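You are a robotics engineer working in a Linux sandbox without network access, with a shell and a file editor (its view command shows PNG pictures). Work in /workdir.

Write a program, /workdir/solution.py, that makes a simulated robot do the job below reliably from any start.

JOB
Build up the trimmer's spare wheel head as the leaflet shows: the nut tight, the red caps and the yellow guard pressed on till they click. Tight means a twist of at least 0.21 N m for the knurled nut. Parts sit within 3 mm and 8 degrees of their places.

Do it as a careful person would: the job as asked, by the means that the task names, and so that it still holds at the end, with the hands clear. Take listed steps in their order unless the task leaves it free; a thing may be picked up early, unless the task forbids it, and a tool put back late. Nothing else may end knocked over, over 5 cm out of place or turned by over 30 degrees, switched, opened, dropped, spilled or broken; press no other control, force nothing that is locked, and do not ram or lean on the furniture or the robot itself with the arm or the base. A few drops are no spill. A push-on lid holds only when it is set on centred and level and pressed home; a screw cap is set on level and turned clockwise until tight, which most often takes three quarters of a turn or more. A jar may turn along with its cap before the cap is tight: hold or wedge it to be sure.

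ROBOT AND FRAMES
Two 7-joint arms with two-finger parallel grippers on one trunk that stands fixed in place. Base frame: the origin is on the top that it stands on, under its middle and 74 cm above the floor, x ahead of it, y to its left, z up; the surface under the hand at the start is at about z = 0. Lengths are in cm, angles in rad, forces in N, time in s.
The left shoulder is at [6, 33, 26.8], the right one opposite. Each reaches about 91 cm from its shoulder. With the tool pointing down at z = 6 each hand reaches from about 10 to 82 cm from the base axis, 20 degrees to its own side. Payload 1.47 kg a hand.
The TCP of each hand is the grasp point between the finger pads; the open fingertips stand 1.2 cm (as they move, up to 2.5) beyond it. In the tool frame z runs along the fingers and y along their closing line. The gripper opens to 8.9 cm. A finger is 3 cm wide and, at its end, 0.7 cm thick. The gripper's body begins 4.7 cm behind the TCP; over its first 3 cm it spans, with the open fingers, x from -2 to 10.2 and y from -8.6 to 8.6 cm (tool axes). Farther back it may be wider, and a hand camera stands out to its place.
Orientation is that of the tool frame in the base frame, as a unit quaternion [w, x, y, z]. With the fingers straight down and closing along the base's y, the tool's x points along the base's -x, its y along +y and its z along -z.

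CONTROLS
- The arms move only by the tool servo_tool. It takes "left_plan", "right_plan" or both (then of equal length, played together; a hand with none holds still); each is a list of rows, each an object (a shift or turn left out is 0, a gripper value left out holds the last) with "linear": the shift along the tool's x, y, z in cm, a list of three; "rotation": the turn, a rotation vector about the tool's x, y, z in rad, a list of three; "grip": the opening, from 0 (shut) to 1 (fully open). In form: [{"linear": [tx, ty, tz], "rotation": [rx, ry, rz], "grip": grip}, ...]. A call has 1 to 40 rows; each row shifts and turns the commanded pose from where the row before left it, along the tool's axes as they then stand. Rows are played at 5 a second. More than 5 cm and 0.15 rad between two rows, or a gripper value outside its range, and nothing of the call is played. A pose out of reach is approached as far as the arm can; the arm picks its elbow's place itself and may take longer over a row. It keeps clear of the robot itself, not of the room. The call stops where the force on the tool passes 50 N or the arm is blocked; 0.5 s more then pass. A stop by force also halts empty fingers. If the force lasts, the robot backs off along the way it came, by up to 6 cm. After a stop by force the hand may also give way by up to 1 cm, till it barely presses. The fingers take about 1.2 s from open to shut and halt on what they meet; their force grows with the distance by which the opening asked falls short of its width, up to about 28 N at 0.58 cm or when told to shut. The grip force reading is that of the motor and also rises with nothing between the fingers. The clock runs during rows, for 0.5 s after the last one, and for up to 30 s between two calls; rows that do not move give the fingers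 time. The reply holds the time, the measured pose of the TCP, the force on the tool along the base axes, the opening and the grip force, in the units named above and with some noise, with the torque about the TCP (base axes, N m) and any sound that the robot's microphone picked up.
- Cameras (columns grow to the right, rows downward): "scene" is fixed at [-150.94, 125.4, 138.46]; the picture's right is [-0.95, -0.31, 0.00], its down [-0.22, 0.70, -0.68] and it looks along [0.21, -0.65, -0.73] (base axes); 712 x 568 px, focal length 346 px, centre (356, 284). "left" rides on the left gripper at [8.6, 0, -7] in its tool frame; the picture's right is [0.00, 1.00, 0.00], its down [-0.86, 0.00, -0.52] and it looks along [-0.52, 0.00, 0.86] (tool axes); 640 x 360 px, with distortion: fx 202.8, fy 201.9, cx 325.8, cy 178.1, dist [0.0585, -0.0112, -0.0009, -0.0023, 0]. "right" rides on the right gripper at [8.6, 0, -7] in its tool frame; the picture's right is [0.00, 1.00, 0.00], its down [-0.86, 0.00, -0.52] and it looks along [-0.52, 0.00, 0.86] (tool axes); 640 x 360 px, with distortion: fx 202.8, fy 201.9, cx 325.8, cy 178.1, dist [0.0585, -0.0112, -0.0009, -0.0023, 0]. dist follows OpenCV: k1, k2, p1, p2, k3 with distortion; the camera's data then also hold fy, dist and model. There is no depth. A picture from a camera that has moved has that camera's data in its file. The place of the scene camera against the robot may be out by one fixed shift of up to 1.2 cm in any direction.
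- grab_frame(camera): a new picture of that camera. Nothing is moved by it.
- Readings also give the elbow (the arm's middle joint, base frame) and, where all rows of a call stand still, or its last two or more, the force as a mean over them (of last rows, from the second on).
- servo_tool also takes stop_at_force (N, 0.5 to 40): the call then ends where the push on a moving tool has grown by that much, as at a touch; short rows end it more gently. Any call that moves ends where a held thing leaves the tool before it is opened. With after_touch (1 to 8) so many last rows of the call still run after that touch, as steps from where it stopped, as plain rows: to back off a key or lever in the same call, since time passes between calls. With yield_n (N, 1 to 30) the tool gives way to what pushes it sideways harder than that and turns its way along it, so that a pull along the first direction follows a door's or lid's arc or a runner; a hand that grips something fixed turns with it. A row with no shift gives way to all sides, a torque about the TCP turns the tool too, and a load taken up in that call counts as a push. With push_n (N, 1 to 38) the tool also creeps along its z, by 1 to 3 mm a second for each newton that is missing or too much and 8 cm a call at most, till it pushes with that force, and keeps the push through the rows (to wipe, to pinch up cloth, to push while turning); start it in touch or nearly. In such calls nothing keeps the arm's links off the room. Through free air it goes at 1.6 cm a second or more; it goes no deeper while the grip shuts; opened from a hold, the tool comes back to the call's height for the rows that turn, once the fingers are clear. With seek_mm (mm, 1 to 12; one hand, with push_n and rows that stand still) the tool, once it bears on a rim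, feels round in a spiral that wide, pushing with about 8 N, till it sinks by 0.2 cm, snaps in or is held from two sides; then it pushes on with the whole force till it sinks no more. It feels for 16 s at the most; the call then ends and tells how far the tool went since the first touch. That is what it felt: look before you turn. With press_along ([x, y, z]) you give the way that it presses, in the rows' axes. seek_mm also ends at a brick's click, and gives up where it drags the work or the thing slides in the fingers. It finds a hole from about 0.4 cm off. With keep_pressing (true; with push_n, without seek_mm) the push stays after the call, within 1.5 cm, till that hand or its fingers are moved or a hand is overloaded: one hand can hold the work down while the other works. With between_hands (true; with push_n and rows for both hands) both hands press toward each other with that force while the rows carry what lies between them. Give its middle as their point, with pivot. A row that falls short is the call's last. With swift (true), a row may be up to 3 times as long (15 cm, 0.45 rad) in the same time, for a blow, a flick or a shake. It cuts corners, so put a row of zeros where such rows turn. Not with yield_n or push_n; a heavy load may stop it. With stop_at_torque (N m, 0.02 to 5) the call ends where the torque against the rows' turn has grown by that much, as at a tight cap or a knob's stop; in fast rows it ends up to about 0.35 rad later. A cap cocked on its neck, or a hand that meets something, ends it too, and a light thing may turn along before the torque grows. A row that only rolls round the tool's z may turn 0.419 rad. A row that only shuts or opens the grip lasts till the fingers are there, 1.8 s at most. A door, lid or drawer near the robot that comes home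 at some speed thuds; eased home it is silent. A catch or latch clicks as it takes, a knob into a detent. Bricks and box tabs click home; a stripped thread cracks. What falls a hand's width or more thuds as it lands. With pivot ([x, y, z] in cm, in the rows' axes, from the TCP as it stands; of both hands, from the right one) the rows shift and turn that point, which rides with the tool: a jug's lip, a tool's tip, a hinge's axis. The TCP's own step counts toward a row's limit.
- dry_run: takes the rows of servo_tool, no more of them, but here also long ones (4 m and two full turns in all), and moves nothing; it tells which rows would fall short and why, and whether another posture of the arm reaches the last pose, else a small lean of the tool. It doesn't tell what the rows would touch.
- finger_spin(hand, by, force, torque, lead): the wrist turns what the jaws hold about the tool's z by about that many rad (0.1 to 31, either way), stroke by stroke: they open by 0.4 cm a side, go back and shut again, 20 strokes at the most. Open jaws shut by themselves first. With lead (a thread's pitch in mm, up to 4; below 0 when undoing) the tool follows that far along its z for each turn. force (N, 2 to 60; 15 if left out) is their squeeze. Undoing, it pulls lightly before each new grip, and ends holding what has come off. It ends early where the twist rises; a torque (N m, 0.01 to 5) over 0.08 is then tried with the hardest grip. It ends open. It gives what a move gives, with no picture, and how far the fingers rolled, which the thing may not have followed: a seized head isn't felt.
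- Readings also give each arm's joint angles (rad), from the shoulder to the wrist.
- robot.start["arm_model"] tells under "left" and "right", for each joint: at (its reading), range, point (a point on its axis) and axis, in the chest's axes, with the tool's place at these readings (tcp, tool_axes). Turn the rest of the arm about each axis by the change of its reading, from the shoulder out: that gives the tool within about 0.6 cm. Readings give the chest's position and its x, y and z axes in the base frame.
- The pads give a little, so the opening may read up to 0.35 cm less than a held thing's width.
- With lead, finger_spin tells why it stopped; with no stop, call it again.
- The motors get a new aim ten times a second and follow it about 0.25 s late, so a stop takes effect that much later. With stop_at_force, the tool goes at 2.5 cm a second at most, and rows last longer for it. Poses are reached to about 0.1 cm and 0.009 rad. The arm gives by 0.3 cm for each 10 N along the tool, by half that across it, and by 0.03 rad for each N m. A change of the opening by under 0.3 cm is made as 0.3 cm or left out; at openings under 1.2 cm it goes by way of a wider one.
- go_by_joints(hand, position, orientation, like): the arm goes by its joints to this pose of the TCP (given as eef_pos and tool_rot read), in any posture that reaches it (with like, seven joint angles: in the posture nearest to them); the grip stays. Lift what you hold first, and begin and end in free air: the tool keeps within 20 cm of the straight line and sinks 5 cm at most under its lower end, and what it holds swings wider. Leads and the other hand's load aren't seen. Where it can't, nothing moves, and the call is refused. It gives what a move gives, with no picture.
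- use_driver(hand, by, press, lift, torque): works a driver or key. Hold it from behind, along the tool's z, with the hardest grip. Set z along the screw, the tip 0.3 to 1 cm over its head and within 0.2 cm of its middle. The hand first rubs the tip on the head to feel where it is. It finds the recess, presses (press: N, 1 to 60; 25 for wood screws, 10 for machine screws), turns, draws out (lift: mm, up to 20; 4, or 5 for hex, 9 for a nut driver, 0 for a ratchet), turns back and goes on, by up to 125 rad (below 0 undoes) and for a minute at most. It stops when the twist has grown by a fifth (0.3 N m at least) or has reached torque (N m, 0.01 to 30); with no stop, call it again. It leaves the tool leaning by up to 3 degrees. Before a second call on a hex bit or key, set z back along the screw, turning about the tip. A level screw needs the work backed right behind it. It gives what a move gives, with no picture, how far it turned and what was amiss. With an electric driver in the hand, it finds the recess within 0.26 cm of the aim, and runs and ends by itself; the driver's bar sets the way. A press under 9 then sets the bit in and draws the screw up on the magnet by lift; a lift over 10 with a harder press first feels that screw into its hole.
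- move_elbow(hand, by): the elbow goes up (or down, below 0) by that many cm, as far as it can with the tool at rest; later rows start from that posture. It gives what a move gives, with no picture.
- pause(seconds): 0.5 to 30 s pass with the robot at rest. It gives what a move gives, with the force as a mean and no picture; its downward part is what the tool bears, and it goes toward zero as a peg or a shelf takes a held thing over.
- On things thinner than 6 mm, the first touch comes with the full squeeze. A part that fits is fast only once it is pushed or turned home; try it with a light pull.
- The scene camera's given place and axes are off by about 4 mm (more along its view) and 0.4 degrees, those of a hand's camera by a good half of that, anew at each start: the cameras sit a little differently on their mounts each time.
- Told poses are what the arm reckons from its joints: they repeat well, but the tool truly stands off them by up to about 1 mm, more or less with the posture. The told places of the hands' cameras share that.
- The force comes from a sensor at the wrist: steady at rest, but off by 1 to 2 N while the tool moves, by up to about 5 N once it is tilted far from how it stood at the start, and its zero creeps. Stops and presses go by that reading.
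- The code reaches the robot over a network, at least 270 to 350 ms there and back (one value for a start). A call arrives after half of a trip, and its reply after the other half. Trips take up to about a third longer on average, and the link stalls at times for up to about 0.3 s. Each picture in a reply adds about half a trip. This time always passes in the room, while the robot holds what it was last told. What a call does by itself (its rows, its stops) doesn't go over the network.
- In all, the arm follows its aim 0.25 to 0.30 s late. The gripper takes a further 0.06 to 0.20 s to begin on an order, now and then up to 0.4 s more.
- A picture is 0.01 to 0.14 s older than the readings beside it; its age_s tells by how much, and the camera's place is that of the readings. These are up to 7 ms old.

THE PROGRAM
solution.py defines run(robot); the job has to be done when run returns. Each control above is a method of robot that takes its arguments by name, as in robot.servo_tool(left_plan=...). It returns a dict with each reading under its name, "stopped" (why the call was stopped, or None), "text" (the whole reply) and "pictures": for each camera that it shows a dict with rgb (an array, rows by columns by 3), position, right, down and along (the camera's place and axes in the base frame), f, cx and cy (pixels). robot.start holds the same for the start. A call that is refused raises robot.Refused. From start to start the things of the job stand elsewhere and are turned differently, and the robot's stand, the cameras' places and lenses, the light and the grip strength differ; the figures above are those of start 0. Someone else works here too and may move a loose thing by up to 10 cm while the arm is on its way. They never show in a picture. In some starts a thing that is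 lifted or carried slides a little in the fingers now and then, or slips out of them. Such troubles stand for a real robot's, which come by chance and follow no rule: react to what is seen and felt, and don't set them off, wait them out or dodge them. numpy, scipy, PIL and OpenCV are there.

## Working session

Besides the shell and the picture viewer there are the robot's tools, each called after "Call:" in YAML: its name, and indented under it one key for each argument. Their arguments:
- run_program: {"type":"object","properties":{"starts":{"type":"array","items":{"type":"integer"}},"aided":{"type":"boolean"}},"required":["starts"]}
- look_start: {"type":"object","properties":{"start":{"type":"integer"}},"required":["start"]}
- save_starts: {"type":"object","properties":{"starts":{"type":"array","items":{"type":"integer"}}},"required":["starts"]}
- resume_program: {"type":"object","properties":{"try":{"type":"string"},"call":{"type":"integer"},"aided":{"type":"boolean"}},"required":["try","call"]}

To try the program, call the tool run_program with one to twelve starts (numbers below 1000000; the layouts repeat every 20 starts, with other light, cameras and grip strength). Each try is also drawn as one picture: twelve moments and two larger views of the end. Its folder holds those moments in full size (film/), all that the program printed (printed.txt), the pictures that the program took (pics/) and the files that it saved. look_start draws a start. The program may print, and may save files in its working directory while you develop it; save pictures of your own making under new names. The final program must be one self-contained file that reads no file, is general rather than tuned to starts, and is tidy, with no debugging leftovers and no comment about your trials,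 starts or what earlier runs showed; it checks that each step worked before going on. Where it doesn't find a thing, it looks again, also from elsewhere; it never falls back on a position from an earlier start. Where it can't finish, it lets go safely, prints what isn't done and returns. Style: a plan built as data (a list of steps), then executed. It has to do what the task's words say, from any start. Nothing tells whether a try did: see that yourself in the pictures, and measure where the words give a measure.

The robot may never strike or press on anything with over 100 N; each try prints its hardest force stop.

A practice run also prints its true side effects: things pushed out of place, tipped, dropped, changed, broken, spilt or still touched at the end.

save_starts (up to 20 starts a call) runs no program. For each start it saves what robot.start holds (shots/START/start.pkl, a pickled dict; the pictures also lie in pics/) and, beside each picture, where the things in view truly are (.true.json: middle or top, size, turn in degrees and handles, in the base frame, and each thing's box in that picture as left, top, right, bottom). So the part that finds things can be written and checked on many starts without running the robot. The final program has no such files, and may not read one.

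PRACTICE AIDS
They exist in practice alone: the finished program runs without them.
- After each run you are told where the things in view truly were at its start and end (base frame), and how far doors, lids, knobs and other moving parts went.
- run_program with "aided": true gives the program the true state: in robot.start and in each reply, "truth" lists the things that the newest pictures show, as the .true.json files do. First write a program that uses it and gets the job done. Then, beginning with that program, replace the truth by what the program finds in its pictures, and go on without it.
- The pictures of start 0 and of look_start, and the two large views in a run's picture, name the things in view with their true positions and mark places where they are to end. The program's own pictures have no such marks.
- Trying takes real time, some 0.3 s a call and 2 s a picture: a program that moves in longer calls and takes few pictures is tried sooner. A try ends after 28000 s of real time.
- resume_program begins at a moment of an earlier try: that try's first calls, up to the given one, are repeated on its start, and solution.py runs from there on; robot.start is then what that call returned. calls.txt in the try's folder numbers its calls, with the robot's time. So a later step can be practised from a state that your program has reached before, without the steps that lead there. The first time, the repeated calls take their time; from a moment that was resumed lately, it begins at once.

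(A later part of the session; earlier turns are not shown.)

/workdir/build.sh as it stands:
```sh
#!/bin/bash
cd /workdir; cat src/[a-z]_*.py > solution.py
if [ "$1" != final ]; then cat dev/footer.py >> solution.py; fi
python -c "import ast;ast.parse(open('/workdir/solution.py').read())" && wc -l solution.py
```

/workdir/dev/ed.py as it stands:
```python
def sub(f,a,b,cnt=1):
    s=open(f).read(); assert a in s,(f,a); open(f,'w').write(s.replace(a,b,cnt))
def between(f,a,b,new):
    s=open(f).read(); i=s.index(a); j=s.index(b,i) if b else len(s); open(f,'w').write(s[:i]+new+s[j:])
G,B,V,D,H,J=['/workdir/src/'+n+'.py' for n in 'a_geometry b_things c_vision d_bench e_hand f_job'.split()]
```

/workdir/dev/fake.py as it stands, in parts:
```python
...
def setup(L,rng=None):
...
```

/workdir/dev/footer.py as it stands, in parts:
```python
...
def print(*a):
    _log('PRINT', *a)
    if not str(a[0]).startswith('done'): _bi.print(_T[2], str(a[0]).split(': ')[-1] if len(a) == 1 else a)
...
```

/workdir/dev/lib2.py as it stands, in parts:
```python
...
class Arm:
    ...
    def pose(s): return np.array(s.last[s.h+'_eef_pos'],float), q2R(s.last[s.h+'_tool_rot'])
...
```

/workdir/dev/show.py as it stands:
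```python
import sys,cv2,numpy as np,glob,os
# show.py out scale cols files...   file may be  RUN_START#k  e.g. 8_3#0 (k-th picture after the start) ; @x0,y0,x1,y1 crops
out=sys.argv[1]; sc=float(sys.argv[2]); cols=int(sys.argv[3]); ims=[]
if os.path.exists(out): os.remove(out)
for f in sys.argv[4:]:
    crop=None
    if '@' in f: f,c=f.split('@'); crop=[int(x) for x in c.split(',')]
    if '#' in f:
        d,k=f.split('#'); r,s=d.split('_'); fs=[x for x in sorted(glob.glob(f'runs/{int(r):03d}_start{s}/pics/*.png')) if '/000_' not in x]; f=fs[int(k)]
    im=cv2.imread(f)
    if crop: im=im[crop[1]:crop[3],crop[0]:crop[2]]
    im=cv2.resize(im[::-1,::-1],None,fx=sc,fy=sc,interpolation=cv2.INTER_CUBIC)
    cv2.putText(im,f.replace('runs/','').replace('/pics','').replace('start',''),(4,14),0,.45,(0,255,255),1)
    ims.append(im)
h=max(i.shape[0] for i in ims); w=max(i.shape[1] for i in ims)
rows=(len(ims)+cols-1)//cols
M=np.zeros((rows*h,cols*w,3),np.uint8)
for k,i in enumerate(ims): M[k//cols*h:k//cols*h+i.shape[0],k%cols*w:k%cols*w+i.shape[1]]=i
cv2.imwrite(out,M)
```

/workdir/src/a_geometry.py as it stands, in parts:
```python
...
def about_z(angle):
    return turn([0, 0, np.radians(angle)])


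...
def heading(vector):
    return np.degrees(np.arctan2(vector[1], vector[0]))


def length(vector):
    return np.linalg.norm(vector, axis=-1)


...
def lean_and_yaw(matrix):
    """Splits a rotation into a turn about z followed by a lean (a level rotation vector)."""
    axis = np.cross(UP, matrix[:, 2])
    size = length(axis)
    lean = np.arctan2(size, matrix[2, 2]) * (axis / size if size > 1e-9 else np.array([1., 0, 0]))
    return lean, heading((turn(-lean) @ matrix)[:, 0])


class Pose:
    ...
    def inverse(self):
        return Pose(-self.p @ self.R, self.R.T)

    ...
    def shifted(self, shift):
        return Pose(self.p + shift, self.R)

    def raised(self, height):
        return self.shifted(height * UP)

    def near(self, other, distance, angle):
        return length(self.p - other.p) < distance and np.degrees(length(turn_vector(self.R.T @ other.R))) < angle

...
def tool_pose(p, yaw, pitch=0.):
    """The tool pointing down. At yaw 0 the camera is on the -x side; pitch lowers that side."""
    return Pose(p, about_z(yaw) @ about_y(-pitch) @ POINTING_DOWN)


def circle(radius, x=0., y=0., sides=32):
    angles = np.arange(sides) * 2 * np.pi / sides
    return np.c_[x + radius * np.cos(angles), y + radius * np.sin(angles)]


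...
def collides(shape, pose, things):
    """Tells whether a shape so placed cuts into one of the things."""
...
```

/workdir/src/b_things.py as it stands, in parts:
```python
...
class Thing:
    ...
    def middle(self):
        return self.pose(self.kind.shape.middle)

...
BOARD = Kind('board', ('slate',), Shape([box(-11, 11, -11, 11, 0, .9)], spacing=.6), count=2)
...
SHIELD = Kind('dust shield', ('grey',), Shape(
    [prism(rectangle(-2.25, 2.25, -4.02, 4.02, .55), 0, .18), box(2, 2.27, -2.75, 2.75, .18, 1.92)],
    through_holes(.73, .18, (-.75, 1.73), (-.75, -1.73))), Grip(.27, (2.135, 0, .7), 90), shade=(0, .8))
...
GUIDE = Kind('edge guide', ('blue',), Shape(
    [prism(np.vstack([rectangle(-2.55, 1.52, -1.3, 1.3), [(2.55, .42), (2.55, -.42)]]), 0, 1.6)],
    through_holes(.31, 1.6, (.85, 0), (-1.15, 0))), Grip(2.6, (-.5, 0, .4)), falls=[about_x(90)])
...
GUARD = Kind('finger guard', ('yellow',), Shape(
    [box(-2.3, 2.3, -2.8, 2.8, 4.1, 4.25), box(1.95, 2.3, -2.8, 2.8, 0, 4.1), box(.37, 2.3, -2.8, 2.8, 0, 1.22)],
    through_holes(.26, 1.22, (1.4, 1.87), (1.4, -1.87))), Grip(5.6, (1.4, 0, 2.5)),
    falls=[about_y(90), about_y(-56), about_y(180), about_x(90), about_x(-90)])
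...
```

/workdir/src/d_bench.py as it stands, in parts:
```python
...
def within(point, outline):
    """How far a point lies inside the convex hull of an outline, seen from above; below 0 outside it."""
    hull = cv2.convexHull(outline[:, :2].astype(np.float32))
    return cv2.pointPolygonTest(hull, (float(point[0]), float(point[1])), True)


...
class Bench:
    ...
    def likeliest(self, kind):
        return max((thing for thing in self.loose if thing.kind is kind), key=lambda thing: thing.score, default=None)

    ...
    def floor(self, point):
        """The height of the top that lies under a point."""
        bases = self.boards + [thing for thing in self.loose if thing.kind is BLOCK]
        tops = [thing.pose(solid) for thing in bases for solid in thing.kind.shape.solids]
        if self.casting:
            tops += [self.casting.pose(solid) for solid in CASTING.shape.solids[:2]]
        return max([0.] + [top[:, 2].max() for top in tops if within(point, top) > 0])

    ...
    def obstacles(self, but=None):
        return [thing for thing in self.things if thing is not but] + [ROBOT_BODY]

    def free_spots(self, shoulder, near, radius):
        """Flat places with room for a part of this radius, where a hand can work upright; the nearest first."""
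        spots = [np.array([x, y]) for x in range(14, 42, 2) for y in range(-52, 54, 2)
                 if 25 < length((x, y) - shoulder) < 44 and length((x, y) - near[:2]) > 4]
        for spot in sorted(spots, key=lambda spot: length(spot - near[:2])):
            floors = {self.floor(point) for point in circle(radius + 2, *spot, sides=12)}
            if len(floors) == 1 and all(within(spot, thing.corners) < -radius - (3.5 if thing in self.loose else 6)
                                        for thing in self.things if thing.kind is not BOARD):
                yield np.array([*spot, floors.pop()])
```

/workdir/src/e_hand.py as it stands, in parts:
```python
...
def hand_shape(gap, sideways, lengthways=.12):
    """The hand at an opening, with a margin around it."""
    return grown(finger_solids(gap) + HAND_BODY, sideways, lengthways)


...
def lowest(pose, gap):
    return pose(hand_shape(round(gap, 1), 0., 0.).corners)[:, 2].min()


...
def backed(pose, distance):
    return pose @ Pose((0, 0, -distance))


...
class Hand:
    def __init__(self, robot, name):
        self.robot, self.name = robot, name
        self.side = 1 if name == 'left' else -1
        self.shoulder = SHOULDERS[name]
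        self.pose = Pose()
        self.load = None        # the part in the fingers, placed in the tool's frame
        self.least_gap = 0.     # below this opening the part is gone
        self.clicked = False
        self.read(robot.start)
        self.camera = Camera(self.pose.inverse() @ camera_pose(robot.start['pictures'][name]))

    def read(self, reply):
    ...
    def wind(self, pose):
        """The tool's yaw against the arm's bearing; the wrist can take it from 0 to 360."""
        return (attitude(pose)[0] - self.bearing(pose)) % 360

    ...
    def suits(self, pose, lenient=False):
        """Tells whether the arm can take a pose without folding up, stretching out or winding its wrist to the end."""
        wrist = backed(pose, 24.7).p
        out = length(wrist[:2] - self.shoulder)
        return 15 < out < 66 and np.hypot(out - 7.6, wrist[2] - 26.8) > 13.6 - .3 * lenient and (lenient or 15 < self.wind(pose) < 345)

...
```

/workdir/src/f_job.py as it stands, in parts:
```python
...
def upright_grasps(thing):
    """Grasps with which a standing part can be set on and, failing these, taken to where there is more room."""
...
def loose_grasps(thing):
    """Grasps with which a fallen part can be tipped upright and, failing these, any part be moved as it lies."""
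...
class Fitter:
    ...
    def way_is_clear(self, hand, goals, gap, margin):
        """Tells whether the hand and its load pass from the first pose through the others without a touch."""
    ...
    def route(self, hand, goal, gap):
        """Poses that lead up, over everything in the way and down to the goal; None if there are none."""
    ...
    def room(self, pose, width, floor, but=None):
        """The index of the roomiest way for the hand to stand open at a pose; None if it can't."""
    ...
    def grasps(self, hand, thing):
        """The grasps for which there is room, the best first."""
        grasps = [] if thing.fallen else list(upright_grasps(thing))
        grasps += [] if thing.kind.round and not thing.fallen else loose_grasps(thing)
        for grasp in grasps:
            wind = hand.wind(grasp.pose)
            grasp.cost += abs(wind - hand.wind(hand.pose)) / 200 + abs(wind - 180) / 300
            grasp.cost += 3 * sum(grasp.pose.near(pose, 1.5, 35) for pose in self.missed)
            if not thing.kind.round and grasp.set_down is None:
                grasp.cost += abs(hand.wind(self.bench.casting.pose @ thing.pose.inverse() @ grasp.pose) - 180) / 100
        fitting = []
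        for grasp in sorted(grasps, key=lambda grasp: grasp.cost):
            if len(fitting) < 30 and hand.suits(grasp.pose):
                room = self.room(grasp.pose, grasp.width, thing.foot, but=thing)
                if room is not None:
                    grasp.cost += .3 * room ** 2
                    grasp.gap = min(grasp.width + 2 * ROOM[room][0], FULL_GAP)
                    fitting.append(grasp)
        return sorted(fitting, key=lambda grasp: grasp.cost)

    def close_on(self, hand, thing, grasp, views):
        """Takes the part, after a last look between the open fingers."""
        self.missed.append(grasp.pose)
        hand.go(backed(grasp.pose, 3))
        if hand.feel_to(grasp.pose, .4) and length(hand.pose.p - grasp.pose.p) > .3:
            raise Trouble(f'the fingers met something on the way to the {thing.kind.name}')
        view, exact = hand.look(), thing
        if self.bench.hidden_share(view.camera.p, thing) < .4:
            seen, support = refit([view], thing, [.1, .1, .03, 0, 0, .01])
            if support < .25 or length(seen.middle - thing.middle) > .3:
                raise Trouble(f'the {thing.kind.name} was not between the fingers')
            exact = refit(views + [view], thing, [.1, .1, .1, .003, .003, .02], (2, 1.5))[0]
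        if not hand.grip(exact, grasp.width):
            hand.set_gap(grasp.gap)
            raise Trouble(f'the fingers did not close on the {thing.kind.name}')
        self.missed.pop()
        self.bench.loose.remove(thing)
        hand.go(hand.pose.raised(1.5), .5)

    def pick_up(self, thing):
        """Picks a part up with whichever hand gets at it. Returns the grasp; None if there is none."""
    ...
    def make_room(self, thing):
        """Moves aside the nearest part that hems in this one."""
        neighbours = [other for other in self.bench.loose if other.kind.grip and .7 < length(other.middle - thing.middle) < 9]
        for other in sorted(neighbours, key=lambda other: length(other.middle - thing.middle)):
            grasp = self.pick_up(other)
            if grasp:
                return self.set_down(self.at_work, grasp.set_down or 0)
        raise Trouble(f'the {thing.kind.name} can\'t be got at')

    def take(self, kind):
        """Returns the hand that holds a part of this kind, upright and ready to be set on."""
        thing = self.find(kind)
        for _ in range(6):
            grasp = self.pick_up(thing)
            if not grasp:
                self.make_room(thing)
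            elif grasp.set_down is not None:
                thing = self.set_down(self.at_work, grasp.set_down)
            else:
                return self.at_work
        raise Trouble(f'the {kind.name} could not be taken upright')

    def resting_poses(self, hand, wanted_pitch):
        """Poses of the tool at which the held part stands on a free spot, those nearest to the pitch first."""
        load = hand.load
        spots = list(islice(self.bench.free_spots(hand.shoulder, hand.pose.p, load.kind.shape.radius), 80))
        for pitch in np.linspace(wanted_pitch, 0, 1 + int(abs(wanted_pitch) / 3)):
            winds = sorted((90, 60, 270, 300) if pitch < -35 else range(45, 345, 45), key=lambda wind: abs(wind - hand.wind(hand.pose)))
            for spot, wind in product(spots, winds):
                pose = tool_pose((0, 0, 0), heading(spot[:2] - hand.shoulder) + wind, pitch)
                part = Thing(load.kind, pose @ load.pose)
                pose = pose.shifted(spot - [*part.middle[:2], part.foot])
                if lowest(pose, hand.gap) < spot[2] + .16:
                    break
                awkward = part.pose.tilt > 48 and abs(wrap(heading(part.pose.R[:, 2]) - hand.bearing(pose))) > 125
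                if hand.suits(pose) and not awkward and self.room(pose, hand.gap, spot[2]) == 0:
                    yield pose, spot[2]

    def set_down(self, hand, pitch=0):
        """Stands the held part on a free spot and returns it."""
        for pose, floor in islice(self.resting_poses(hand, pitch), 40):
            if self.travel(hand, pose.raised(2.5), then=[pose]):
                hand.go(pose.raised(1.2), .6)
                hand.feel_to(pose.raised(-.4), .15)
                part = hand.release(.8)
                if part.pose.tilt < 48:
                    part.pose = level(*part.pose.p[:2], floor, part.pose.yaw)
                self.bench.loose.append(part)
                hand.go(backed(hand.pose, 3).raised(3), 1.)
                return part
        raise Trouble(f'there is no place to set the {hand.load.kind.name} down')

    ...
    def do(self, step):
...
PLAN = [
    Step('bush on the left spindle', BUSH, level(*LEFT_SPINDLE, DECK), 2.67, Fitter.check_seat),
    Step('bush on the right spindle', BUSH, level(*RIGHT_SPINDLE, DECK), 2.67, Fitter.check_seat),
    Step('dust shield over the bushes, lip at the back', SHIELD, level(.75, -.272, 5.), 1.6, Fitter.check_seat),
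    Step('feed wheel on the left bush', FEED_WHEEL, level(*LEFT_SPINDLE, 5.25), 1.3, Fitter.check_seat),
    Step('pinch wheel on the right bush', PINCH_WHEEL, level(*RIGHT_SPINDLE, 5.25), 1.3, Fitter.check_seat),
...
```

```bash
cd /workdir; cat > /tmp/t.py <<'E'
import sys; sys.argv=['x']
__name__='x'
exec(open('/workdir/dev/fake.py').read())
for L,kind in ((14,SHIELD),(15,SHIELD),(2,SHIELD),(2,GUIDE)):
    R,F=setup(L); th=F.bench.likeliest(kind); h=F.hands[0]
    print(L,th.pose.p,th.pose.yaw,th.pose.tilt,th.foot,np.degrees(lean_and_yaw(th.pose.R)[0]@about_z(th.pose.yaw)),length(th.middle[:2]-h.shoulder))
    for g in upright_grasps(th):
        print('   ',g.set_down,round(h.wind(g.pose)),h.suits(g.pose),round(lowest(g.pose,g.width)-th.foot,2),F.room(g.pose,g.width,th.foot,but=th))
E
python /tmp/t.py
```

```text
14 [34.5 21.1  1.4] 93.04222215659905 11.448391140020524 0.9 [-1.6 11.3  0. ] 30.808297770082117
    None 201 True 0.59 None
    None 21 True 0.59 None
    10 200 True 0.42 None
    10 22 True 0.34 None
    20 198 True 0.25 None
    20 24 False 0.17 None
    28 197 True 0.25 None
    28 25 False 0.18 None
    -10 202 True 0.34 None
    -10 20 True 0.42 None
    -20 204 False 0.17 None
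    -20 18 True 0.25 None
    -28 205 False 0.18 None
    -28 17 True 0.25 None
15 [37.9 24.   1.4] 101.43514102663039 10.390136185246444 0.9000000000000001 [-1.5 10.3  0. ] 32.994865369975564
    None 203 True 0.61 None
    None 23 True 0.61 None
    10 202 True 0.42 None
    10 24 True 0.35 None
    20 201 True 0.26 None
    20 25 False 0.19 None
    28 200 True 0.26 None
    28 26 False 0.19 None
    -10 204 True 0.35 None
    -10 22 True 0.42 None
    -20 205 False 0.19 None
    -20 21 True 0.26 None
    -28 206 False 0.19 None
    -28 20 True 0.26 None
2 [28.4 38.6  1.1] -85.5936926331421 3.905556721099308 0.9000000000000001 [1.7 3.5 0. ] 23.065280177821464
    None 356 False 0.71 0
    None 176 True 0.71 0
    10 356 False 0.45 0
    10 177 True 0.54 0
    20 355 False 0.29 0
    20 177 True 0.37 0
    28 355 False 0.29 None
    28 177 True 0.37 0
    -10 357 False 0.54 0
    -10 176 False 0.45 0
    -20 357 False 0.37 0
    -20 175 False 0.29 0
    -28 357 False 0.37 0
    -28 175 False 0.29 None
2 [20.8 37.3  0.9] 121.0 0.0 0.9 [0. 0. 0.] 15.412008305214476
    None 107 False 0.4 0
    None 287 False 0.4 0
    10 108 False 0.27 2
    10 285 False 0.27 0
    20 110 False 0.27 2
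    20 284 False 0.27 0
    28 111 True 0.27 2
    28 282 False 0.27 0
    -10 105 False 0.27 0
    -10 288 False 0.27 2
    -20 104 False 0.27 0
    -20 290 False 0.27 2
    -28 102 False 0.27 0
    -28 291 True 0.27 2
```

```bash
cd /workdir; cat > /tmp/t.py <<'E'
import sys; sys.argv=['x']
__name__='x'
exec(open('/workdir/dev/fake.py').read())
for L,kind in ((14,SHIELD),(15,SHIELD)):
    R,F=setup(L); th=F.bench.likeliest(kind); h=F.hands[0]
    for g in list(upright_grasps(th))[:2]:
        print(L,[ (o.kind.name,th.pose.inverse()(o.middle), round(o.top,2)) for o in F.bench.obstacles(th) if collides(hand_shape(.8,.1),g.pose,[o])])
    print([(o.kind.name,th.pose.inverse()(o.middle)) for o in F.bench.loose if length(o.middle-th.middle)<12])
E
python /tmp/t.py; python dev/show.py /tmp/a.png 1.5 2 9_14#3 9_14#4 9_15#3 9_15#4; ls runs/009_start14/pics
```

```text
14 [('finger guard', array([ 6.2, -1.7,  2.8]), np.float64(5.15))]
14 [('finger guard', array([ 6.2, -1.7,  2.8]), np.float64(5.15))]
[('dust shield', array([ 0., -0.,  1.])), ('edge guide', array([-0.4,  9.3,  0.4])), ('spindle cap', array([5. , 6.2, 1.4])), ('finger guard', array([ 6.2, -1.7,  2.8])), ('rest block', array([-2.8, -2.5, -0.8]))]
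15 [('finger guard', array([ 7. , -0.9,  2.9]), np.float64(5.15))]
15 [('finger guard', array([ 7. , -0.9,  2.9]), np.float64(5.15))]
[('dust shield', array([ 0., -0.,  1.])), ('edge guide', array([1.9, 8.2, 0.9])), ('spindle cap', array([8.3, 5. , 2. ])), ('finger guard', array([ 7. , -0.9,  2.9])), ('rest block', array([-3.3, -1.1, -0.8]))]
000_left.json
000_left.png
000_right.json
000_right.png
000_scene.json
000_scene.png
004_left.json
004_left.png
006_left.json
006_left.png
009_left.json
009_left.png
011_left.json
011_left.png
014_right.json
014_right.png
016_right.json
016_right.png
```

View /tmp/a.png

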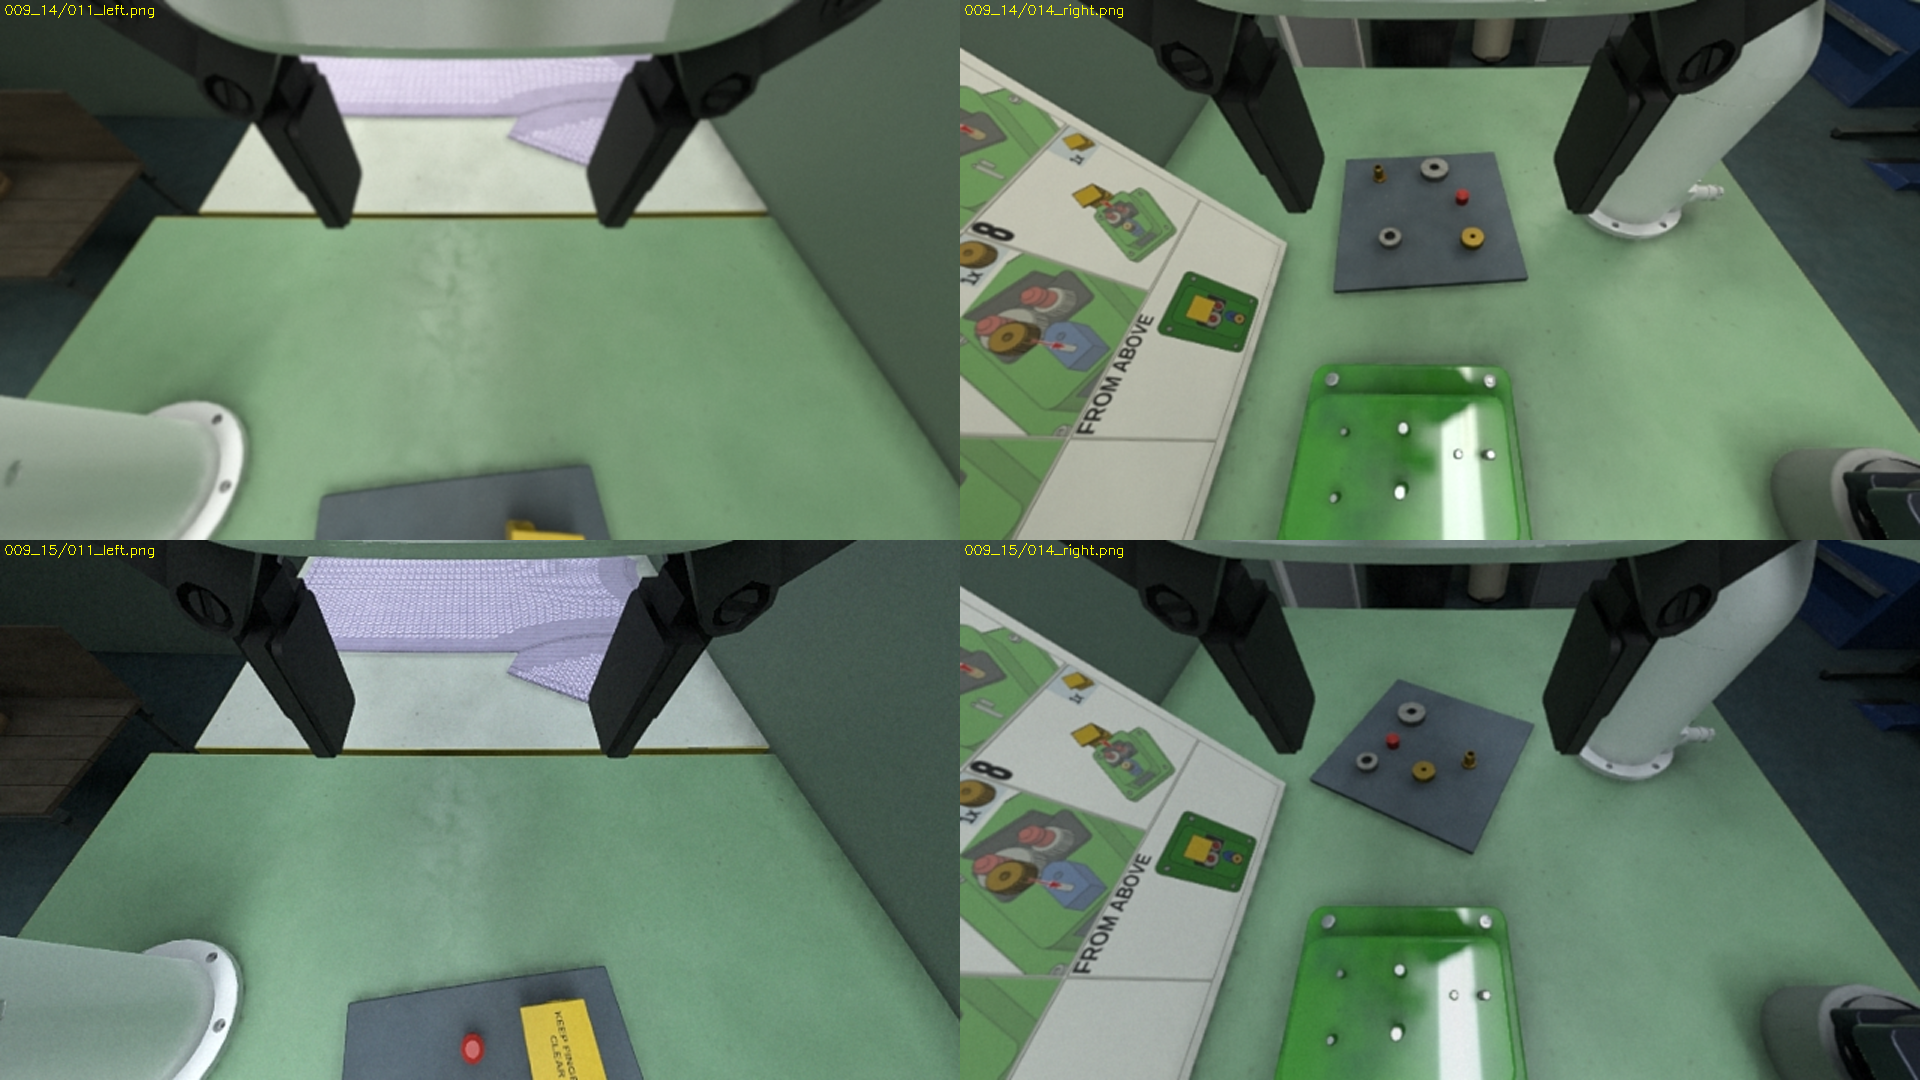

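```bash
cd /workdir; python - <<'E'
exec(open('/workdir/dev/ed.py').read())
sub(J,'''        grasps += [] if thing.kind.round and not thing.fallen else loose_grasps(thing)
''','''        if thing.fallen or thing.kind in (GUIDE, GUARD):
            grasps += loose_grasps(thing)
''')
E
cat > /tmp/t.py <<'E'
import sys; sys.argv=['x']
__name__='x'
exec(open('/workdir/dev/fake.py').read())
R,F=setup(2); h=F.hands[0]
for st in PLAN[:7]: F.do(st)
g=F.pick_up(F.bench.likeliest(GUIDE)); print(F.ev[-1],h.pose.p,h.wind(h.pose),h.suits(h.pose))
ps=list(islice(F.resting_poses(h,28),40)); print(len(ps))
for p,f in ps[:6]: print(p.p,h.wind(p),F.route(h,p.raised(2.5),h.gap) is not None)
for l in (0,2,4,7): 
    q=h.pose.raised(l); w=backed(q,24.7).p; print(l,h.suits(q,True),length(w[:2]-h.shoulder),w[2],F.way_is_clear(h,[q],h.gap,.25))
E
python /tmp/t.py
```

```text
l:guide/p28 [21.7 35.9  5.6] 110.64902128100901 True
0
0 True 22.76536087735967 27.409083765943727 True
2 True 22.76536087735967 29.409083765943727 True
4 True 22.76536087735967 31.409083765943727 True
7 True 22.76536087735967 34.40908376594373 True
```

```bash
cd /workdir; cat >> /tmp/t.py <<'E'
load=h.load; print(load.pose.p,load.pose.R.round(2),h.gap)
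spots=list(islice(F.bench.free_spots(h.shoulder,h.pose.p,load.kind.shape.radius),80)); print(len(spots),spots[:3])
for wind in (90,180):
    pose=tool_pose((0,0,0),heading(spots[0][:2]-h.shoulder)+wind,28); part=Thing(load.kind,pose@load.pose); pose=pose.shifted(spots[0]-[*part.middle[:2],part.foot])
    print(part.pose.tilt,lowest(pose,h.gap)-spots[0][2],h.suits(pose),F.room(pose,h.gap,spots[0][2]))
E
python /tmp/t.py
```

```text
l:guide/p28 [21.7 35.9  5.6] 110.64902128100901 True
0
0 True 22.76536087735967 27.409083765943727 True
2 True 22.76536087735967 29.409083765943727 True
4 True 22.76536087735967 31.409083765943727 True
7 True 22.76536087735967 34.40908376594373 True
[0.  0.  3.6] [[-0.9 -0.  -0.5]
 [-0.   1.  -0. ]
 [ 0.5 -0.  -0.9]] 2.6
0 []Traceback (most recent call last):
  File "/tmp/t.py", line 14, in <module>
    pose=tool_pose((0,0,0),heading(spots[0][:2]-h.shoulder)+wind,28); part=Thing(load.kind,pose@load.pose); pose=pose.shifted(spots[0]-[*part.middle[:2],part.foot])
                                   ~~~~~^^^
IndexError: list index out of range
```

```bash
cd /workdir; python - <<'E'
exec(open('/workdir/dev/ed.py').read())
between(D,"    def free_spots(",None,'''    def free_spots(self, shoulder, near, radius):
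        """Flat places for a part of this radius where a hand can work upright; the roomy and near ones first."""
        spots = [np.array([x, y]) for x in range(14, 42, 2) for y in range(-52, 54, 2)
                 if 25 < length((x, y) - shoulder) < 46 and length((x, y) - near[:2]) > 4]
        for margin, spot in product((2, .5), sorted(spots, key=lambda spot: length(spot - near[:2]))):
            floors = {self.floor(point) for point in circle(radius + margin, *spot, sides=12)}
            if len(floors) == 1 and all(within(spot, thing.corners) < -radius - margin - (1.5 if thing in self.loose else 4)
                                        for thing in self.things if thing.kind is not BOARD):
                yield np.array([*spot, floors.pop()])
''')
sub(H,"        self.least_gap = 0.     #","        self.rest_pitch = 0.    # the tool's pitch at which that part is to be set down\n        self.least_gap = 0.     #")
sub(J,'''        self.missed.pop()
''','''        hand.rest_pitch = grasp.set_down or 0
        self.missed.pop()
''')
sub(J,'''            grasp = self.pick_up(other)
            if grasp:
                return self.set_down(self.at_work, grasp.set_down or 0)''','''            if self.pick_up(other):
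                return self.set_down(self.at_work)''')
sub(J,"thing = self.set_down(self.at_work, grasp.set_down)","thing = self.set_down(self.at_work)")
sub(J,"def resting_poses(self, hand, wanted_pitch):","def resting_poses(self, hand):")
sub(J,"those nearest to the pitch first.","those nearest to its pitch first.")
sub(J,"np.linspace(wanted_pitch, 0, 1 + int(abs(wanted_pitch) / 3))","np.linspace(hand.rest_pitch, 0, 1 + int(abs(hand.rest_pitch) / 3))")
sub(J,"def set_down(self, hand, pitch=0):","def set_down(self, hand):")
sub(J,"self.resting_poses(hand, pitch)","self.resting_poses(hand)")
E
./build.sh; (python dev/fake.py 0 2 > /tmp/f0.txt 2>&1 &  python dev/fake.py 1 2 > /tmp/f1.txt 2>&1; wait); sort -n /tmp/f0.txt /tmp/f1.txt | grep -i "^2 \|^14 \|^15 \|trouble\|:  *[a-z]* [a-z]* " | cut -c1-420; cat /tmp/f0.txt /tmp/f1.txt | wc -l
```

```text
1610 solution.py
2 sim412 n196 cpu5 l:bush/s0.40 r:bush l:shield/p-2 r:feed/p10 down[ 20. -12.]t0w226 r:feed r:pinch r:cap l:cap l:guide/p28 down[14. -2.]t0w137 r:guide r:nut l:guard
14 sim423 n196 cpu5 r:bush l:bush/p20 down[32. 38.]t0w136 l:bush l:guard down[34. 40.]t0w180 l:shield/p-2 r:feed r:pinch r:cap l:cap l:guide r:nut l:guard
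15 sim416 n194 cpu5 l:bush r:bush/p10 down[ 28. -46.]t0w269 r:bush l:guard down[32. 42.]t0w180 l:shield/p-1 r:feed r:pinch r:cap l:cap l:guide r:nut l:guard
20
```

Call:
run_program:
  starts: [40,41,42,43,46,47,54,56]
  aided: true

```text
start 40: the program ran to its end; ended at 742 s after 355 calls; force stops 0; side effects: none; picture: runs/014_start40/film.png
truly, at the start (base frame, cm): flanged bush middle [36.7, -26.3, 1.9], turned -84.0 degrees; dust shield middle [35.9, 30.3, 2.6], turned 82.0 degrees; spare feed wheel middle [36.1, -20.1, 1.5], turned -166.0 degrees; spare pinch wheel middle [36.3, -14.9, 1.5], turned -94.0 degrees; edge guide middle [28.5, 29.9, 1.7], turned 104.0 degrees; spindle cap middle [27.5, -15.3, 1.7], turned -151.0 degrees; spindle cap middle [28.5, 38.7, 1.7], turned 148.0 degrees; knurled nut middle [29.9, -20.0, 1.7], turned -94.0 degrees; finger guard middle [35.1, 42.3, 3.1], turned -92.0 degrees; wheel board middle [30.3, -20.5, 0.5], turned -94.0 degrees; head casting middle [33.0, 7.0, 3.7], turned -90.0 degrees; wheel head leaflet middle [59.8, 8.2, 13.3], turned -91.0 degrees; guard board middle [30.2, 36.3, 0.8], turned -92.0 degrees
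truly, at the end (base frame, cm): dust shield middle [33.7, 6.8, 6.0], turned -90.0 degrees; knurled nut middle [27.2, 6.4, 7.0], turned -119.0 degrees; finger guard middle [36.2, 7.0, 6.8], turned -90.0 degrees; guard board middle [30.2, 36.3, 0.8], turned -92.0 degrees; wheel board middle [30.3, -20.5, 0.5], turned -94.0 degrees
end at call 355 time 741.9 cpu 32

start 41: the program ran to its end; ended at 872 s after 587 calls; force stops 0; side effects: none; picture: runs/014_start41/film.png
truly, at the start (base frame, cm): flanged bush middle [35.3, -38.2, 1.9], turned -92.0 degrees; dust shield middle [25.8, 18.7, 1.9], turned -86.0 degrees; spare feed wheel middle [34.6, -32.7, 1.5], turned -112.0 degrees; spare pinch wheel middle [29.4, -26.5, 1.5], turned -82.0 degrees; edge guide middle [30.1, 31.9, 1.7], turned 89.0 degrees; spindle cap middle [32.8, 22.1, 1.7], turned 10.0 degrees; knurled nut middle [26.1, -31.8, 1.7], turned 72.0 degrees; finger guard middle [36.5, 29.7, 3.1], turned 95.0 degrees; wheel head leaflet middle [56.9, 1.7, 13.3], turned -95.0 degrees; head casting middle [33.0, -3.0, 3.7], turned -90.0 degrees; wheel board middle [29.6, -31.4, 0.5], turned -92.0 degrees; guard board middle [32.0, 25.5, 0.8], turned -90.0 degrees
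truly, at the end (base frame, cm): dust shield middle [25.8, 18.7, 1.9], turned -86.0 degrees; spare feed wheel middle [34.6, -32.7, 1.5], turned -112.0 degrees; edge guide middle [30.1, 31.9, 1.7], turned 89.0 degrees; spindle cap middle [27.5, -37.2, 1.7], turned -172.0 degrees; spindle cap middle [32.8, 22.1, 1.7], turned 10.0 degrees; finger guard middle [36.5, 29.7, 3.1], turned 95.0 degrees; wheel board middle [29.6, -31.4, 0.5], turned -92.0 degrees; guard board middle [32.0, 25.5, 0.8], turned -90.0 degrees
129 no dust shield was where it had been seen
171 no dust shield was where it had been seen
229 the dust shield was not found
253 no dust shield was where it had been seen
312 the dust shield was not found
337 no dust shield was where it had been seen
395 the dust shield was not found
419 no dust shield was where it had been seen
478 the dust shield was not found
502 no dust shield was where it had been seen
560 the dust shield was not found
584 no dust shield was where it had been seen
584 the step failed too often
584 ('not done:', 'dust shield over the bushes, lip at the back; feed wheel on the left bush; pinch wheel on the right bush; red cap pressed on the left spindle; red cap pressed on the right spindle; edge guide on stud and dowel, point to the wheels; knurled nut tight on the stud; yellow guard pressed on the rear pins')
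end at call 587 time 871.7 cpu 129

start 42: the program ran to its end; ended at 202 s after 125 calls; force stops 0; side effects: head shield is still touched; picture: runs/014_start42/film.png
truly, at the start (base frame, cm): flanged bush middle [40.2, 29.6, 1.0], turned -80.0 degrees; flanged bush middle [26.3, -11.0, 1.9], turned -173.0 degrees; dust shield middle [28.4, 38.4, 2.3], turned -178.0 degrees; spare feed wheel middle [20.7, -23.2, 1.5], turned 122.0 degrees; spare pinch wheel middle [31.8, -10.1, 1.5], turned -85.0 degrees; edge guide middle [20.8, 37.3, 1.7], turned 31.0 degrees; spindle cap middle [27.7, -23.0, 1.7], turned 99.0 degrees; spindle cap middle [24.5, 45.5, 1.7], turned -126.0 degrees; knurled nut middle [30.4, -14.9, 1.7], turned -158.0 degrees; finger guard middle [31.7, 46.7, 3.1], turned -90.0 degrees; wheel head leaflet middle [53.0, 7.2, 13.3], turned -89.0 degrees; wheel board middle [26.9, -16.6, 0.5], turned -85.0 degrees; head casting middle [28.0, 12.0, 3.7], turned -90.0 degrees; guard board middle [27.0, 40.5, 0.8], turned -90.0 degrees
truly, at the end (base frame, cm): dust shield middle [31.1, 47.8, 21.9], turned 90.0 degrees; spare feed wheel middle [20.7, -23.2, 1.5], turned 122.0 degrees; edge guide middle [20.8, 37.3, 1.7], turned 31.0 degrees; spindle cap middle [24.5, 45.5, 1.7], turned -126.0 degrees; finger guard middle [31.7, 46.7, 3.1], turned -90.0 degrees; guard board middle [27.0, 40.5, 0.8], turned -90.0 degrees; wheel board middle [26.9, -16.6, 0.5], turned -85.0 degrees; head casting middle [28.0, 12.0, 3.7], turned -90.0 degrees
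111 there is no place to set the dust shield down
112 there is no place to set the dust shield down
113 there is no place to set the dust shield down
114 there is no place to set the dust shield down
115 there is no place to set the dust shield down
116 there is no place to set the dust shield down
117 there is no place to set the dust shield down
118 there is no place to set the dust shield down
119 there is no place to set the dust shield down
120 there is no place to set the dust shield down
121 there is no place to set the dust shield down
122 there is no place to set the dust shield down
122 the step failed too often
122 ('not done:', 'dust shield over the bushes, lip at the back; feed wheel on the left bush; pinch wheel on the right bush; red cap pressed on the left spindle; red cap pressed on the right spindle; edge guide on stud and dowel, point to the wheels; knurled nut tight on the stud; yellow guard pressed on the rear pins')
123 there is no place to set the dust shield down
end at call 125 time 202.1 cpu 19

start 43: the program ran to its end; ended at 912 s after 467 calls; force stops 0; side effects: none; picture: runs/014_start43/film.png
truly, at the start (base frame, cm): dust shield middle [33.0, 26.9, 2.6], turned -88.0 degrees; spare pinch wheel middle [32.9, -21.8, 1.5], turned 8.0 degrees; edge guide middle [21.3, 29.5, 1.7], turned -88.0 degrees; spindle cap middle [24.3, -30.3, 1.7], turned -10.0 degrees; knurled nut middle [25.3, -22.5, 1.7], turned 168.0 degrees; finger guard middle [29.2, 37.1, 3.1], turned -177.0 degrees; wheel head leaflet middle [53.5, -1.3, 13.3], turned -90.0 degrees; wheel board middle [27.0, -26.5, 0.5], turned -90.0 degrees; head casting middle [28.0, 2.0, 3.7], turned -90.0 degrees
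truly, at the end (base frame, cm): dust shield middle [28.7, 1.8, 6.0], turned -91.0 degrees; edge guide middle [23.4, 1.4, 5.4], turned -90.0 degrees; knurled nut middle [22.2, 1.4, 7.0], turned 155.0 degrees; finger guard middle [31.2, 2.0, 6.8], turned -90.0 degrees; guard board middle [27.1, 31.2, 0.8], turned -88.0 degrees; wheel board middle [27.0, -26.5, 0.5], turned -90.0 degrees
239 the spindle cap was not between the fingers
end at call 467 time 911.4 cpu 44

start 46: the program ran to its end; ended at 873 s after 417 calls; force stops 0; side effects: none; picture: runs/014_start46/film.png
truly, at the start (base frame, cm): flanged bush middle [34.7, -18.0, 1.9], turned 31.0 degrees; dust shield middle [37.6, 31.2, 2.6], turned -95.0 degrees; spare feed wheel middle [28.1, -14.8, 1.5], turned -165.0 degrees; spare pinch wheel middle [30.6, -25.8, 1.5], turned 102.0 degrees; edge guide middle [26.1, 34.5, 1.7], turned 129.0 degrees; spindle cap middle [26.5, -19.7, 1.7], turned 148.0 degrees; spindle cap middle [27.3, 40.3, 1.7], turned 110.0 degrees; knurled nut middle [25.6, -27.0, 1.7], turned -111.0 degrees; finger guard middle [34.5, 41.0, 3.1], turned 24.0 degrees; wheel board middle [29.0, -21.0, 0.5], turned -88.0 degrees; head casting middle [33.0, 7.0, 3.7], turned -90.0 degrees; wheel head leaflet middle [57.9, 8.2, 13.3], turned -87.0 degrees; guard board middle [32.2, 36.1, 0.8], turned -95.0 degrees
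truly, at the end (base frame, cm): dust shield middle [33.7, 6.8, 6.0], turned -89.0 degrees; edge guide middle [28.3, 6.4, 5.4], turned -90.0 degrees; knurled nut middle [27.2, 6.4, 7.0], turned 159.0 degrees; finger guard middle [36.2, 7.0, 6.8], turned -90.0 degrees; guard board middle [32.2, 36.1, 0.8], turned -95.0 degrees; wheel board middle [29.0, -21.0, 0.5], turned -88.0 degrees
381 the finger guard was not between the fingers
end at call 417 time 872.9 cpu 46

start 47: the program ran to its end; ended at 389 s after 264 calls; force stops 0; side effects: none; picture: runs/014_start47/film.png
truly, at the start (base frame, cm): flanged bush middle [17.3, 25.0, 1.0], turned -137.0 degrees; flanged bush middle [33.6, -18.9, 1.9], turned -109.0 degrees; dust shield middle [37.7, 31.0, 2.6], turned -90.0 degrees; spare feed wheel middle [29.8, -26.3, 1.5], turned 163.0 degrees; spare pinch wheel middle [28.5, -20.6, 1.5], turned -55.0 degrees; edge guide middle [25.9, 41.5, 1.7], turned 0.0 degrees; spindle cap middle [38.5, -19.8, 1.7], turned 107.0 degrees; spindle cap middle [31.7, 33.5, 1.7], turned -120.0 degrees; knurled nut middle [37.9, -26.2, 1.7], turned -3.0 degrees; finger guard middle [36.7, 41.7, 3.1], turned -90.0 degrees; wheel head leaflet middle [59.6, 8.1, 13.3], turned -89.0 degrees; head casting middle [33.0, 7.0, 3.7], turned -90.0 degrees; wheel board middle [33.5, -24.5, 0.5], turned -105.0 degrees; guard board middle [32.0, 35.5, 0.8], turned -90.0 degrees
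truly, at the end (base frame, cm): flanged bush middle [33.0, 8.5, 5.6], turned 167.0 degrees; flanged bush middle [33.0, 5.0, 5.6], turned -113.0 degrees; dust shield middle [33.7, 6.8, 6.0], turned -91.0 degrees; spare feed wheel middle [33.1, 8.5, 5.9], turned 50.0 degrees; spare pinch wheel middle [28.5, -20.6, 1.5], turned -55.0 degrees; edge guide middle [25.9, 41.5, 1.7], turned 0.0 degrees; spindle cap middle [38.5, -19.8, 1.7], turned 107.0 degrees; spindle cap middle [31.7, 33.5, 1.7], turned -120.0 degrees; knurled nut middle [37.9, -26.2, 1.7], turned -3.0 degrees; finger guard middle [36.7, 41.7, 3.1], turned -90.0 degrees; guard board middle [32.0, 35.5, 0.8], turned -90.0 degrees; wheel board middle [33.5, -24.5, 0.5], turned -105.0 degrees
184 no pinch wheel was where it had been seen
192 the pinch wheel can't be got at
199 the pinch wheel can't be got at
206 the pinch wheel can't be got at
213 the pinch wheel can't be got at
220 the pinch wheel can't be got at
227 the pinch wheel can't be got at
234 the pinch wheel can't be got at
241 the pinch wheel can't be got at
248 the pinch wheel can't be got at
255 the pinch wheel can't be got at
262 the pinch wheel can't be got at
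262 the step failed too often
262 ('not done:', 'pinch wheel on the right bush; red cap pressed on the left spindle; red cap pressed on the right spindle; edge guide on stud and dowel, point to the wheels; knurled nut tight on the stud; yellow guard pressed on the rear pins')
end at call 264 time 388.4 cpu 53

start 54: the program ran to its end; ended at 642 s after 409 calls; force stops 2, the hardest at 50 N; side effects: none; picture: runs/014_start54/film.png
truly, at the start (base frame, cm): flanged bush middle [38.6, -36.7, 1.9], turned -85.0 degrees; dust shield middle [34.5, 21.3, 2.4], turned 5.0 degrees; spare feed wheel middle [31.0, -37.7, 1.5], turned -32.0 degrees; spare pinch wheel middle [36.2, -25.6, 1.5], turned -159.0 degrees; edge guide middle [25.3, 20.3, 1.7], turned -85.0 degrees; spindle cap middle [27.3, -32.4, 1.7], turned 49.0 degrees; spindle cap middle [28.1, 25.9, 1.7], turned 20.0 degrees; knurled nut middle [26.4, -25.4, 1.7], turned 171.0 degrees; finger guard middle [35.8, 27.8, 3.1], turned 88.0 degrees; wheel board middle [32.1, -30.7, 0.5], turned -85.0 degrees; head casting middle [33.0, -3.0, 3.7], turned -90.0 degrees; wheel head leaflet middle [58.3, -4.4, 13.3], turned -89.0 degrees; guard board middle [31.0, 22.3, 0.8], turned -85.0 degrees
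truly, at the end (base frame, cm): dust shield middle [34.5, 21.3, 2.4], turned 6.0 degrees; spare feed wheel middle [31.0, -37.7, 1.5], turned -32.0 degrees; edge guide middle [25.3, 20.3, 1.7], turned -85.0 degrees; spindle cap middle [28.1, 25.9, 1.7], turned 20.0 degrees; finger guard middle [35.8, 27.8, 3.1], turned 88.0 degrees; wheel board middle [32.1, -30.7, 0.5], turned -85.0 degrees; guard board middle [31.0, 22.3, 0.8], turned -85.0 degrees
149 the fingers did not close on the dust shield
156 no dust shield was where it had been seen
214 the dust shield was not found
251 no dust shield was where it had been seen
307 the dust shield was not found
335 the fingers did not close on the dust shield
351 the fingers did not close on the dust shield
375 no knurled nut was where it had been seen
387 the dust shield was not between the fingers
394 no dust shield was where it had been seen
400 the left hand was stopped on its way
404 the left hand was stopped on its way
404 the step failed too often
404 ('not done:', 'dust shield over the bushes, lip at the back; feed wheel on the left bush; pinch wheel on the right bush; red cap pressed on the left spindle; red cap pressed on the right spindle; edge guide on stud and dowel, point to the wheels; knurled nut tight on the stud; yellow guard pressed on the rear pins')
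end at call 409 time 642.3 cpu 83

start 56: the program ran to its end; ended at 809 s after 381 calls; force stops 0; side effects: none; picture: runs/014_start56/film.png
truly, at the start (base frame, cm): flanged bush middle [31.5, 14.3, 0.8], turned 12.0 degrees; flanged bush middle [29.8, -26.2, 1.9], turned 125.0 degrees; dust shield middle [32.1, 23.6, 2.6], turned -93.0 degrees; spare feed wheel middle [26.6, -32.9, 1.5], turned -83.0 degrees; spare pinch wheel middle [33.1, -20.9, 1.5], turned 92.0 degrees; knurled nut middle [28.0, -21.0, 1.7], turned -179.0 degrees; finger guard middle [31.6, 34.3, 3.1], turned -93.0 degrees; wheel head leaflet middle [54.2, -2.4, 13.3], turned -89.0 degrees; head casting middle [28.0, 2.0, 3.7], turned -90.0 degrees; wheel board middle [30.4, -26.4, 0.5], turned -83.0 degrees; guard board middle [26.6, 28.4, 0.8], turned -93.0 degrees
truly, at the end (base frame, cm): dust shield middle [28.7, 1.7, 6.0], turned -90.0 degrees; edge guide middle [23.3, 1.4, 5.4], turned -90.0 degrees; knurled nut middle [22.2, 1.4, 7.0], turned -179.0 degrees; finger guard middle [31.2, 2.0, 6.8], turned -90.0 degrees; guard board middle [26.6, 28.4, 0.8], turned -93.0 degrees; wheel board middle [30.4, -26.4, 0.5], turned -83.0 degrees
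end at call 381 time 808.8 cpu 43
```

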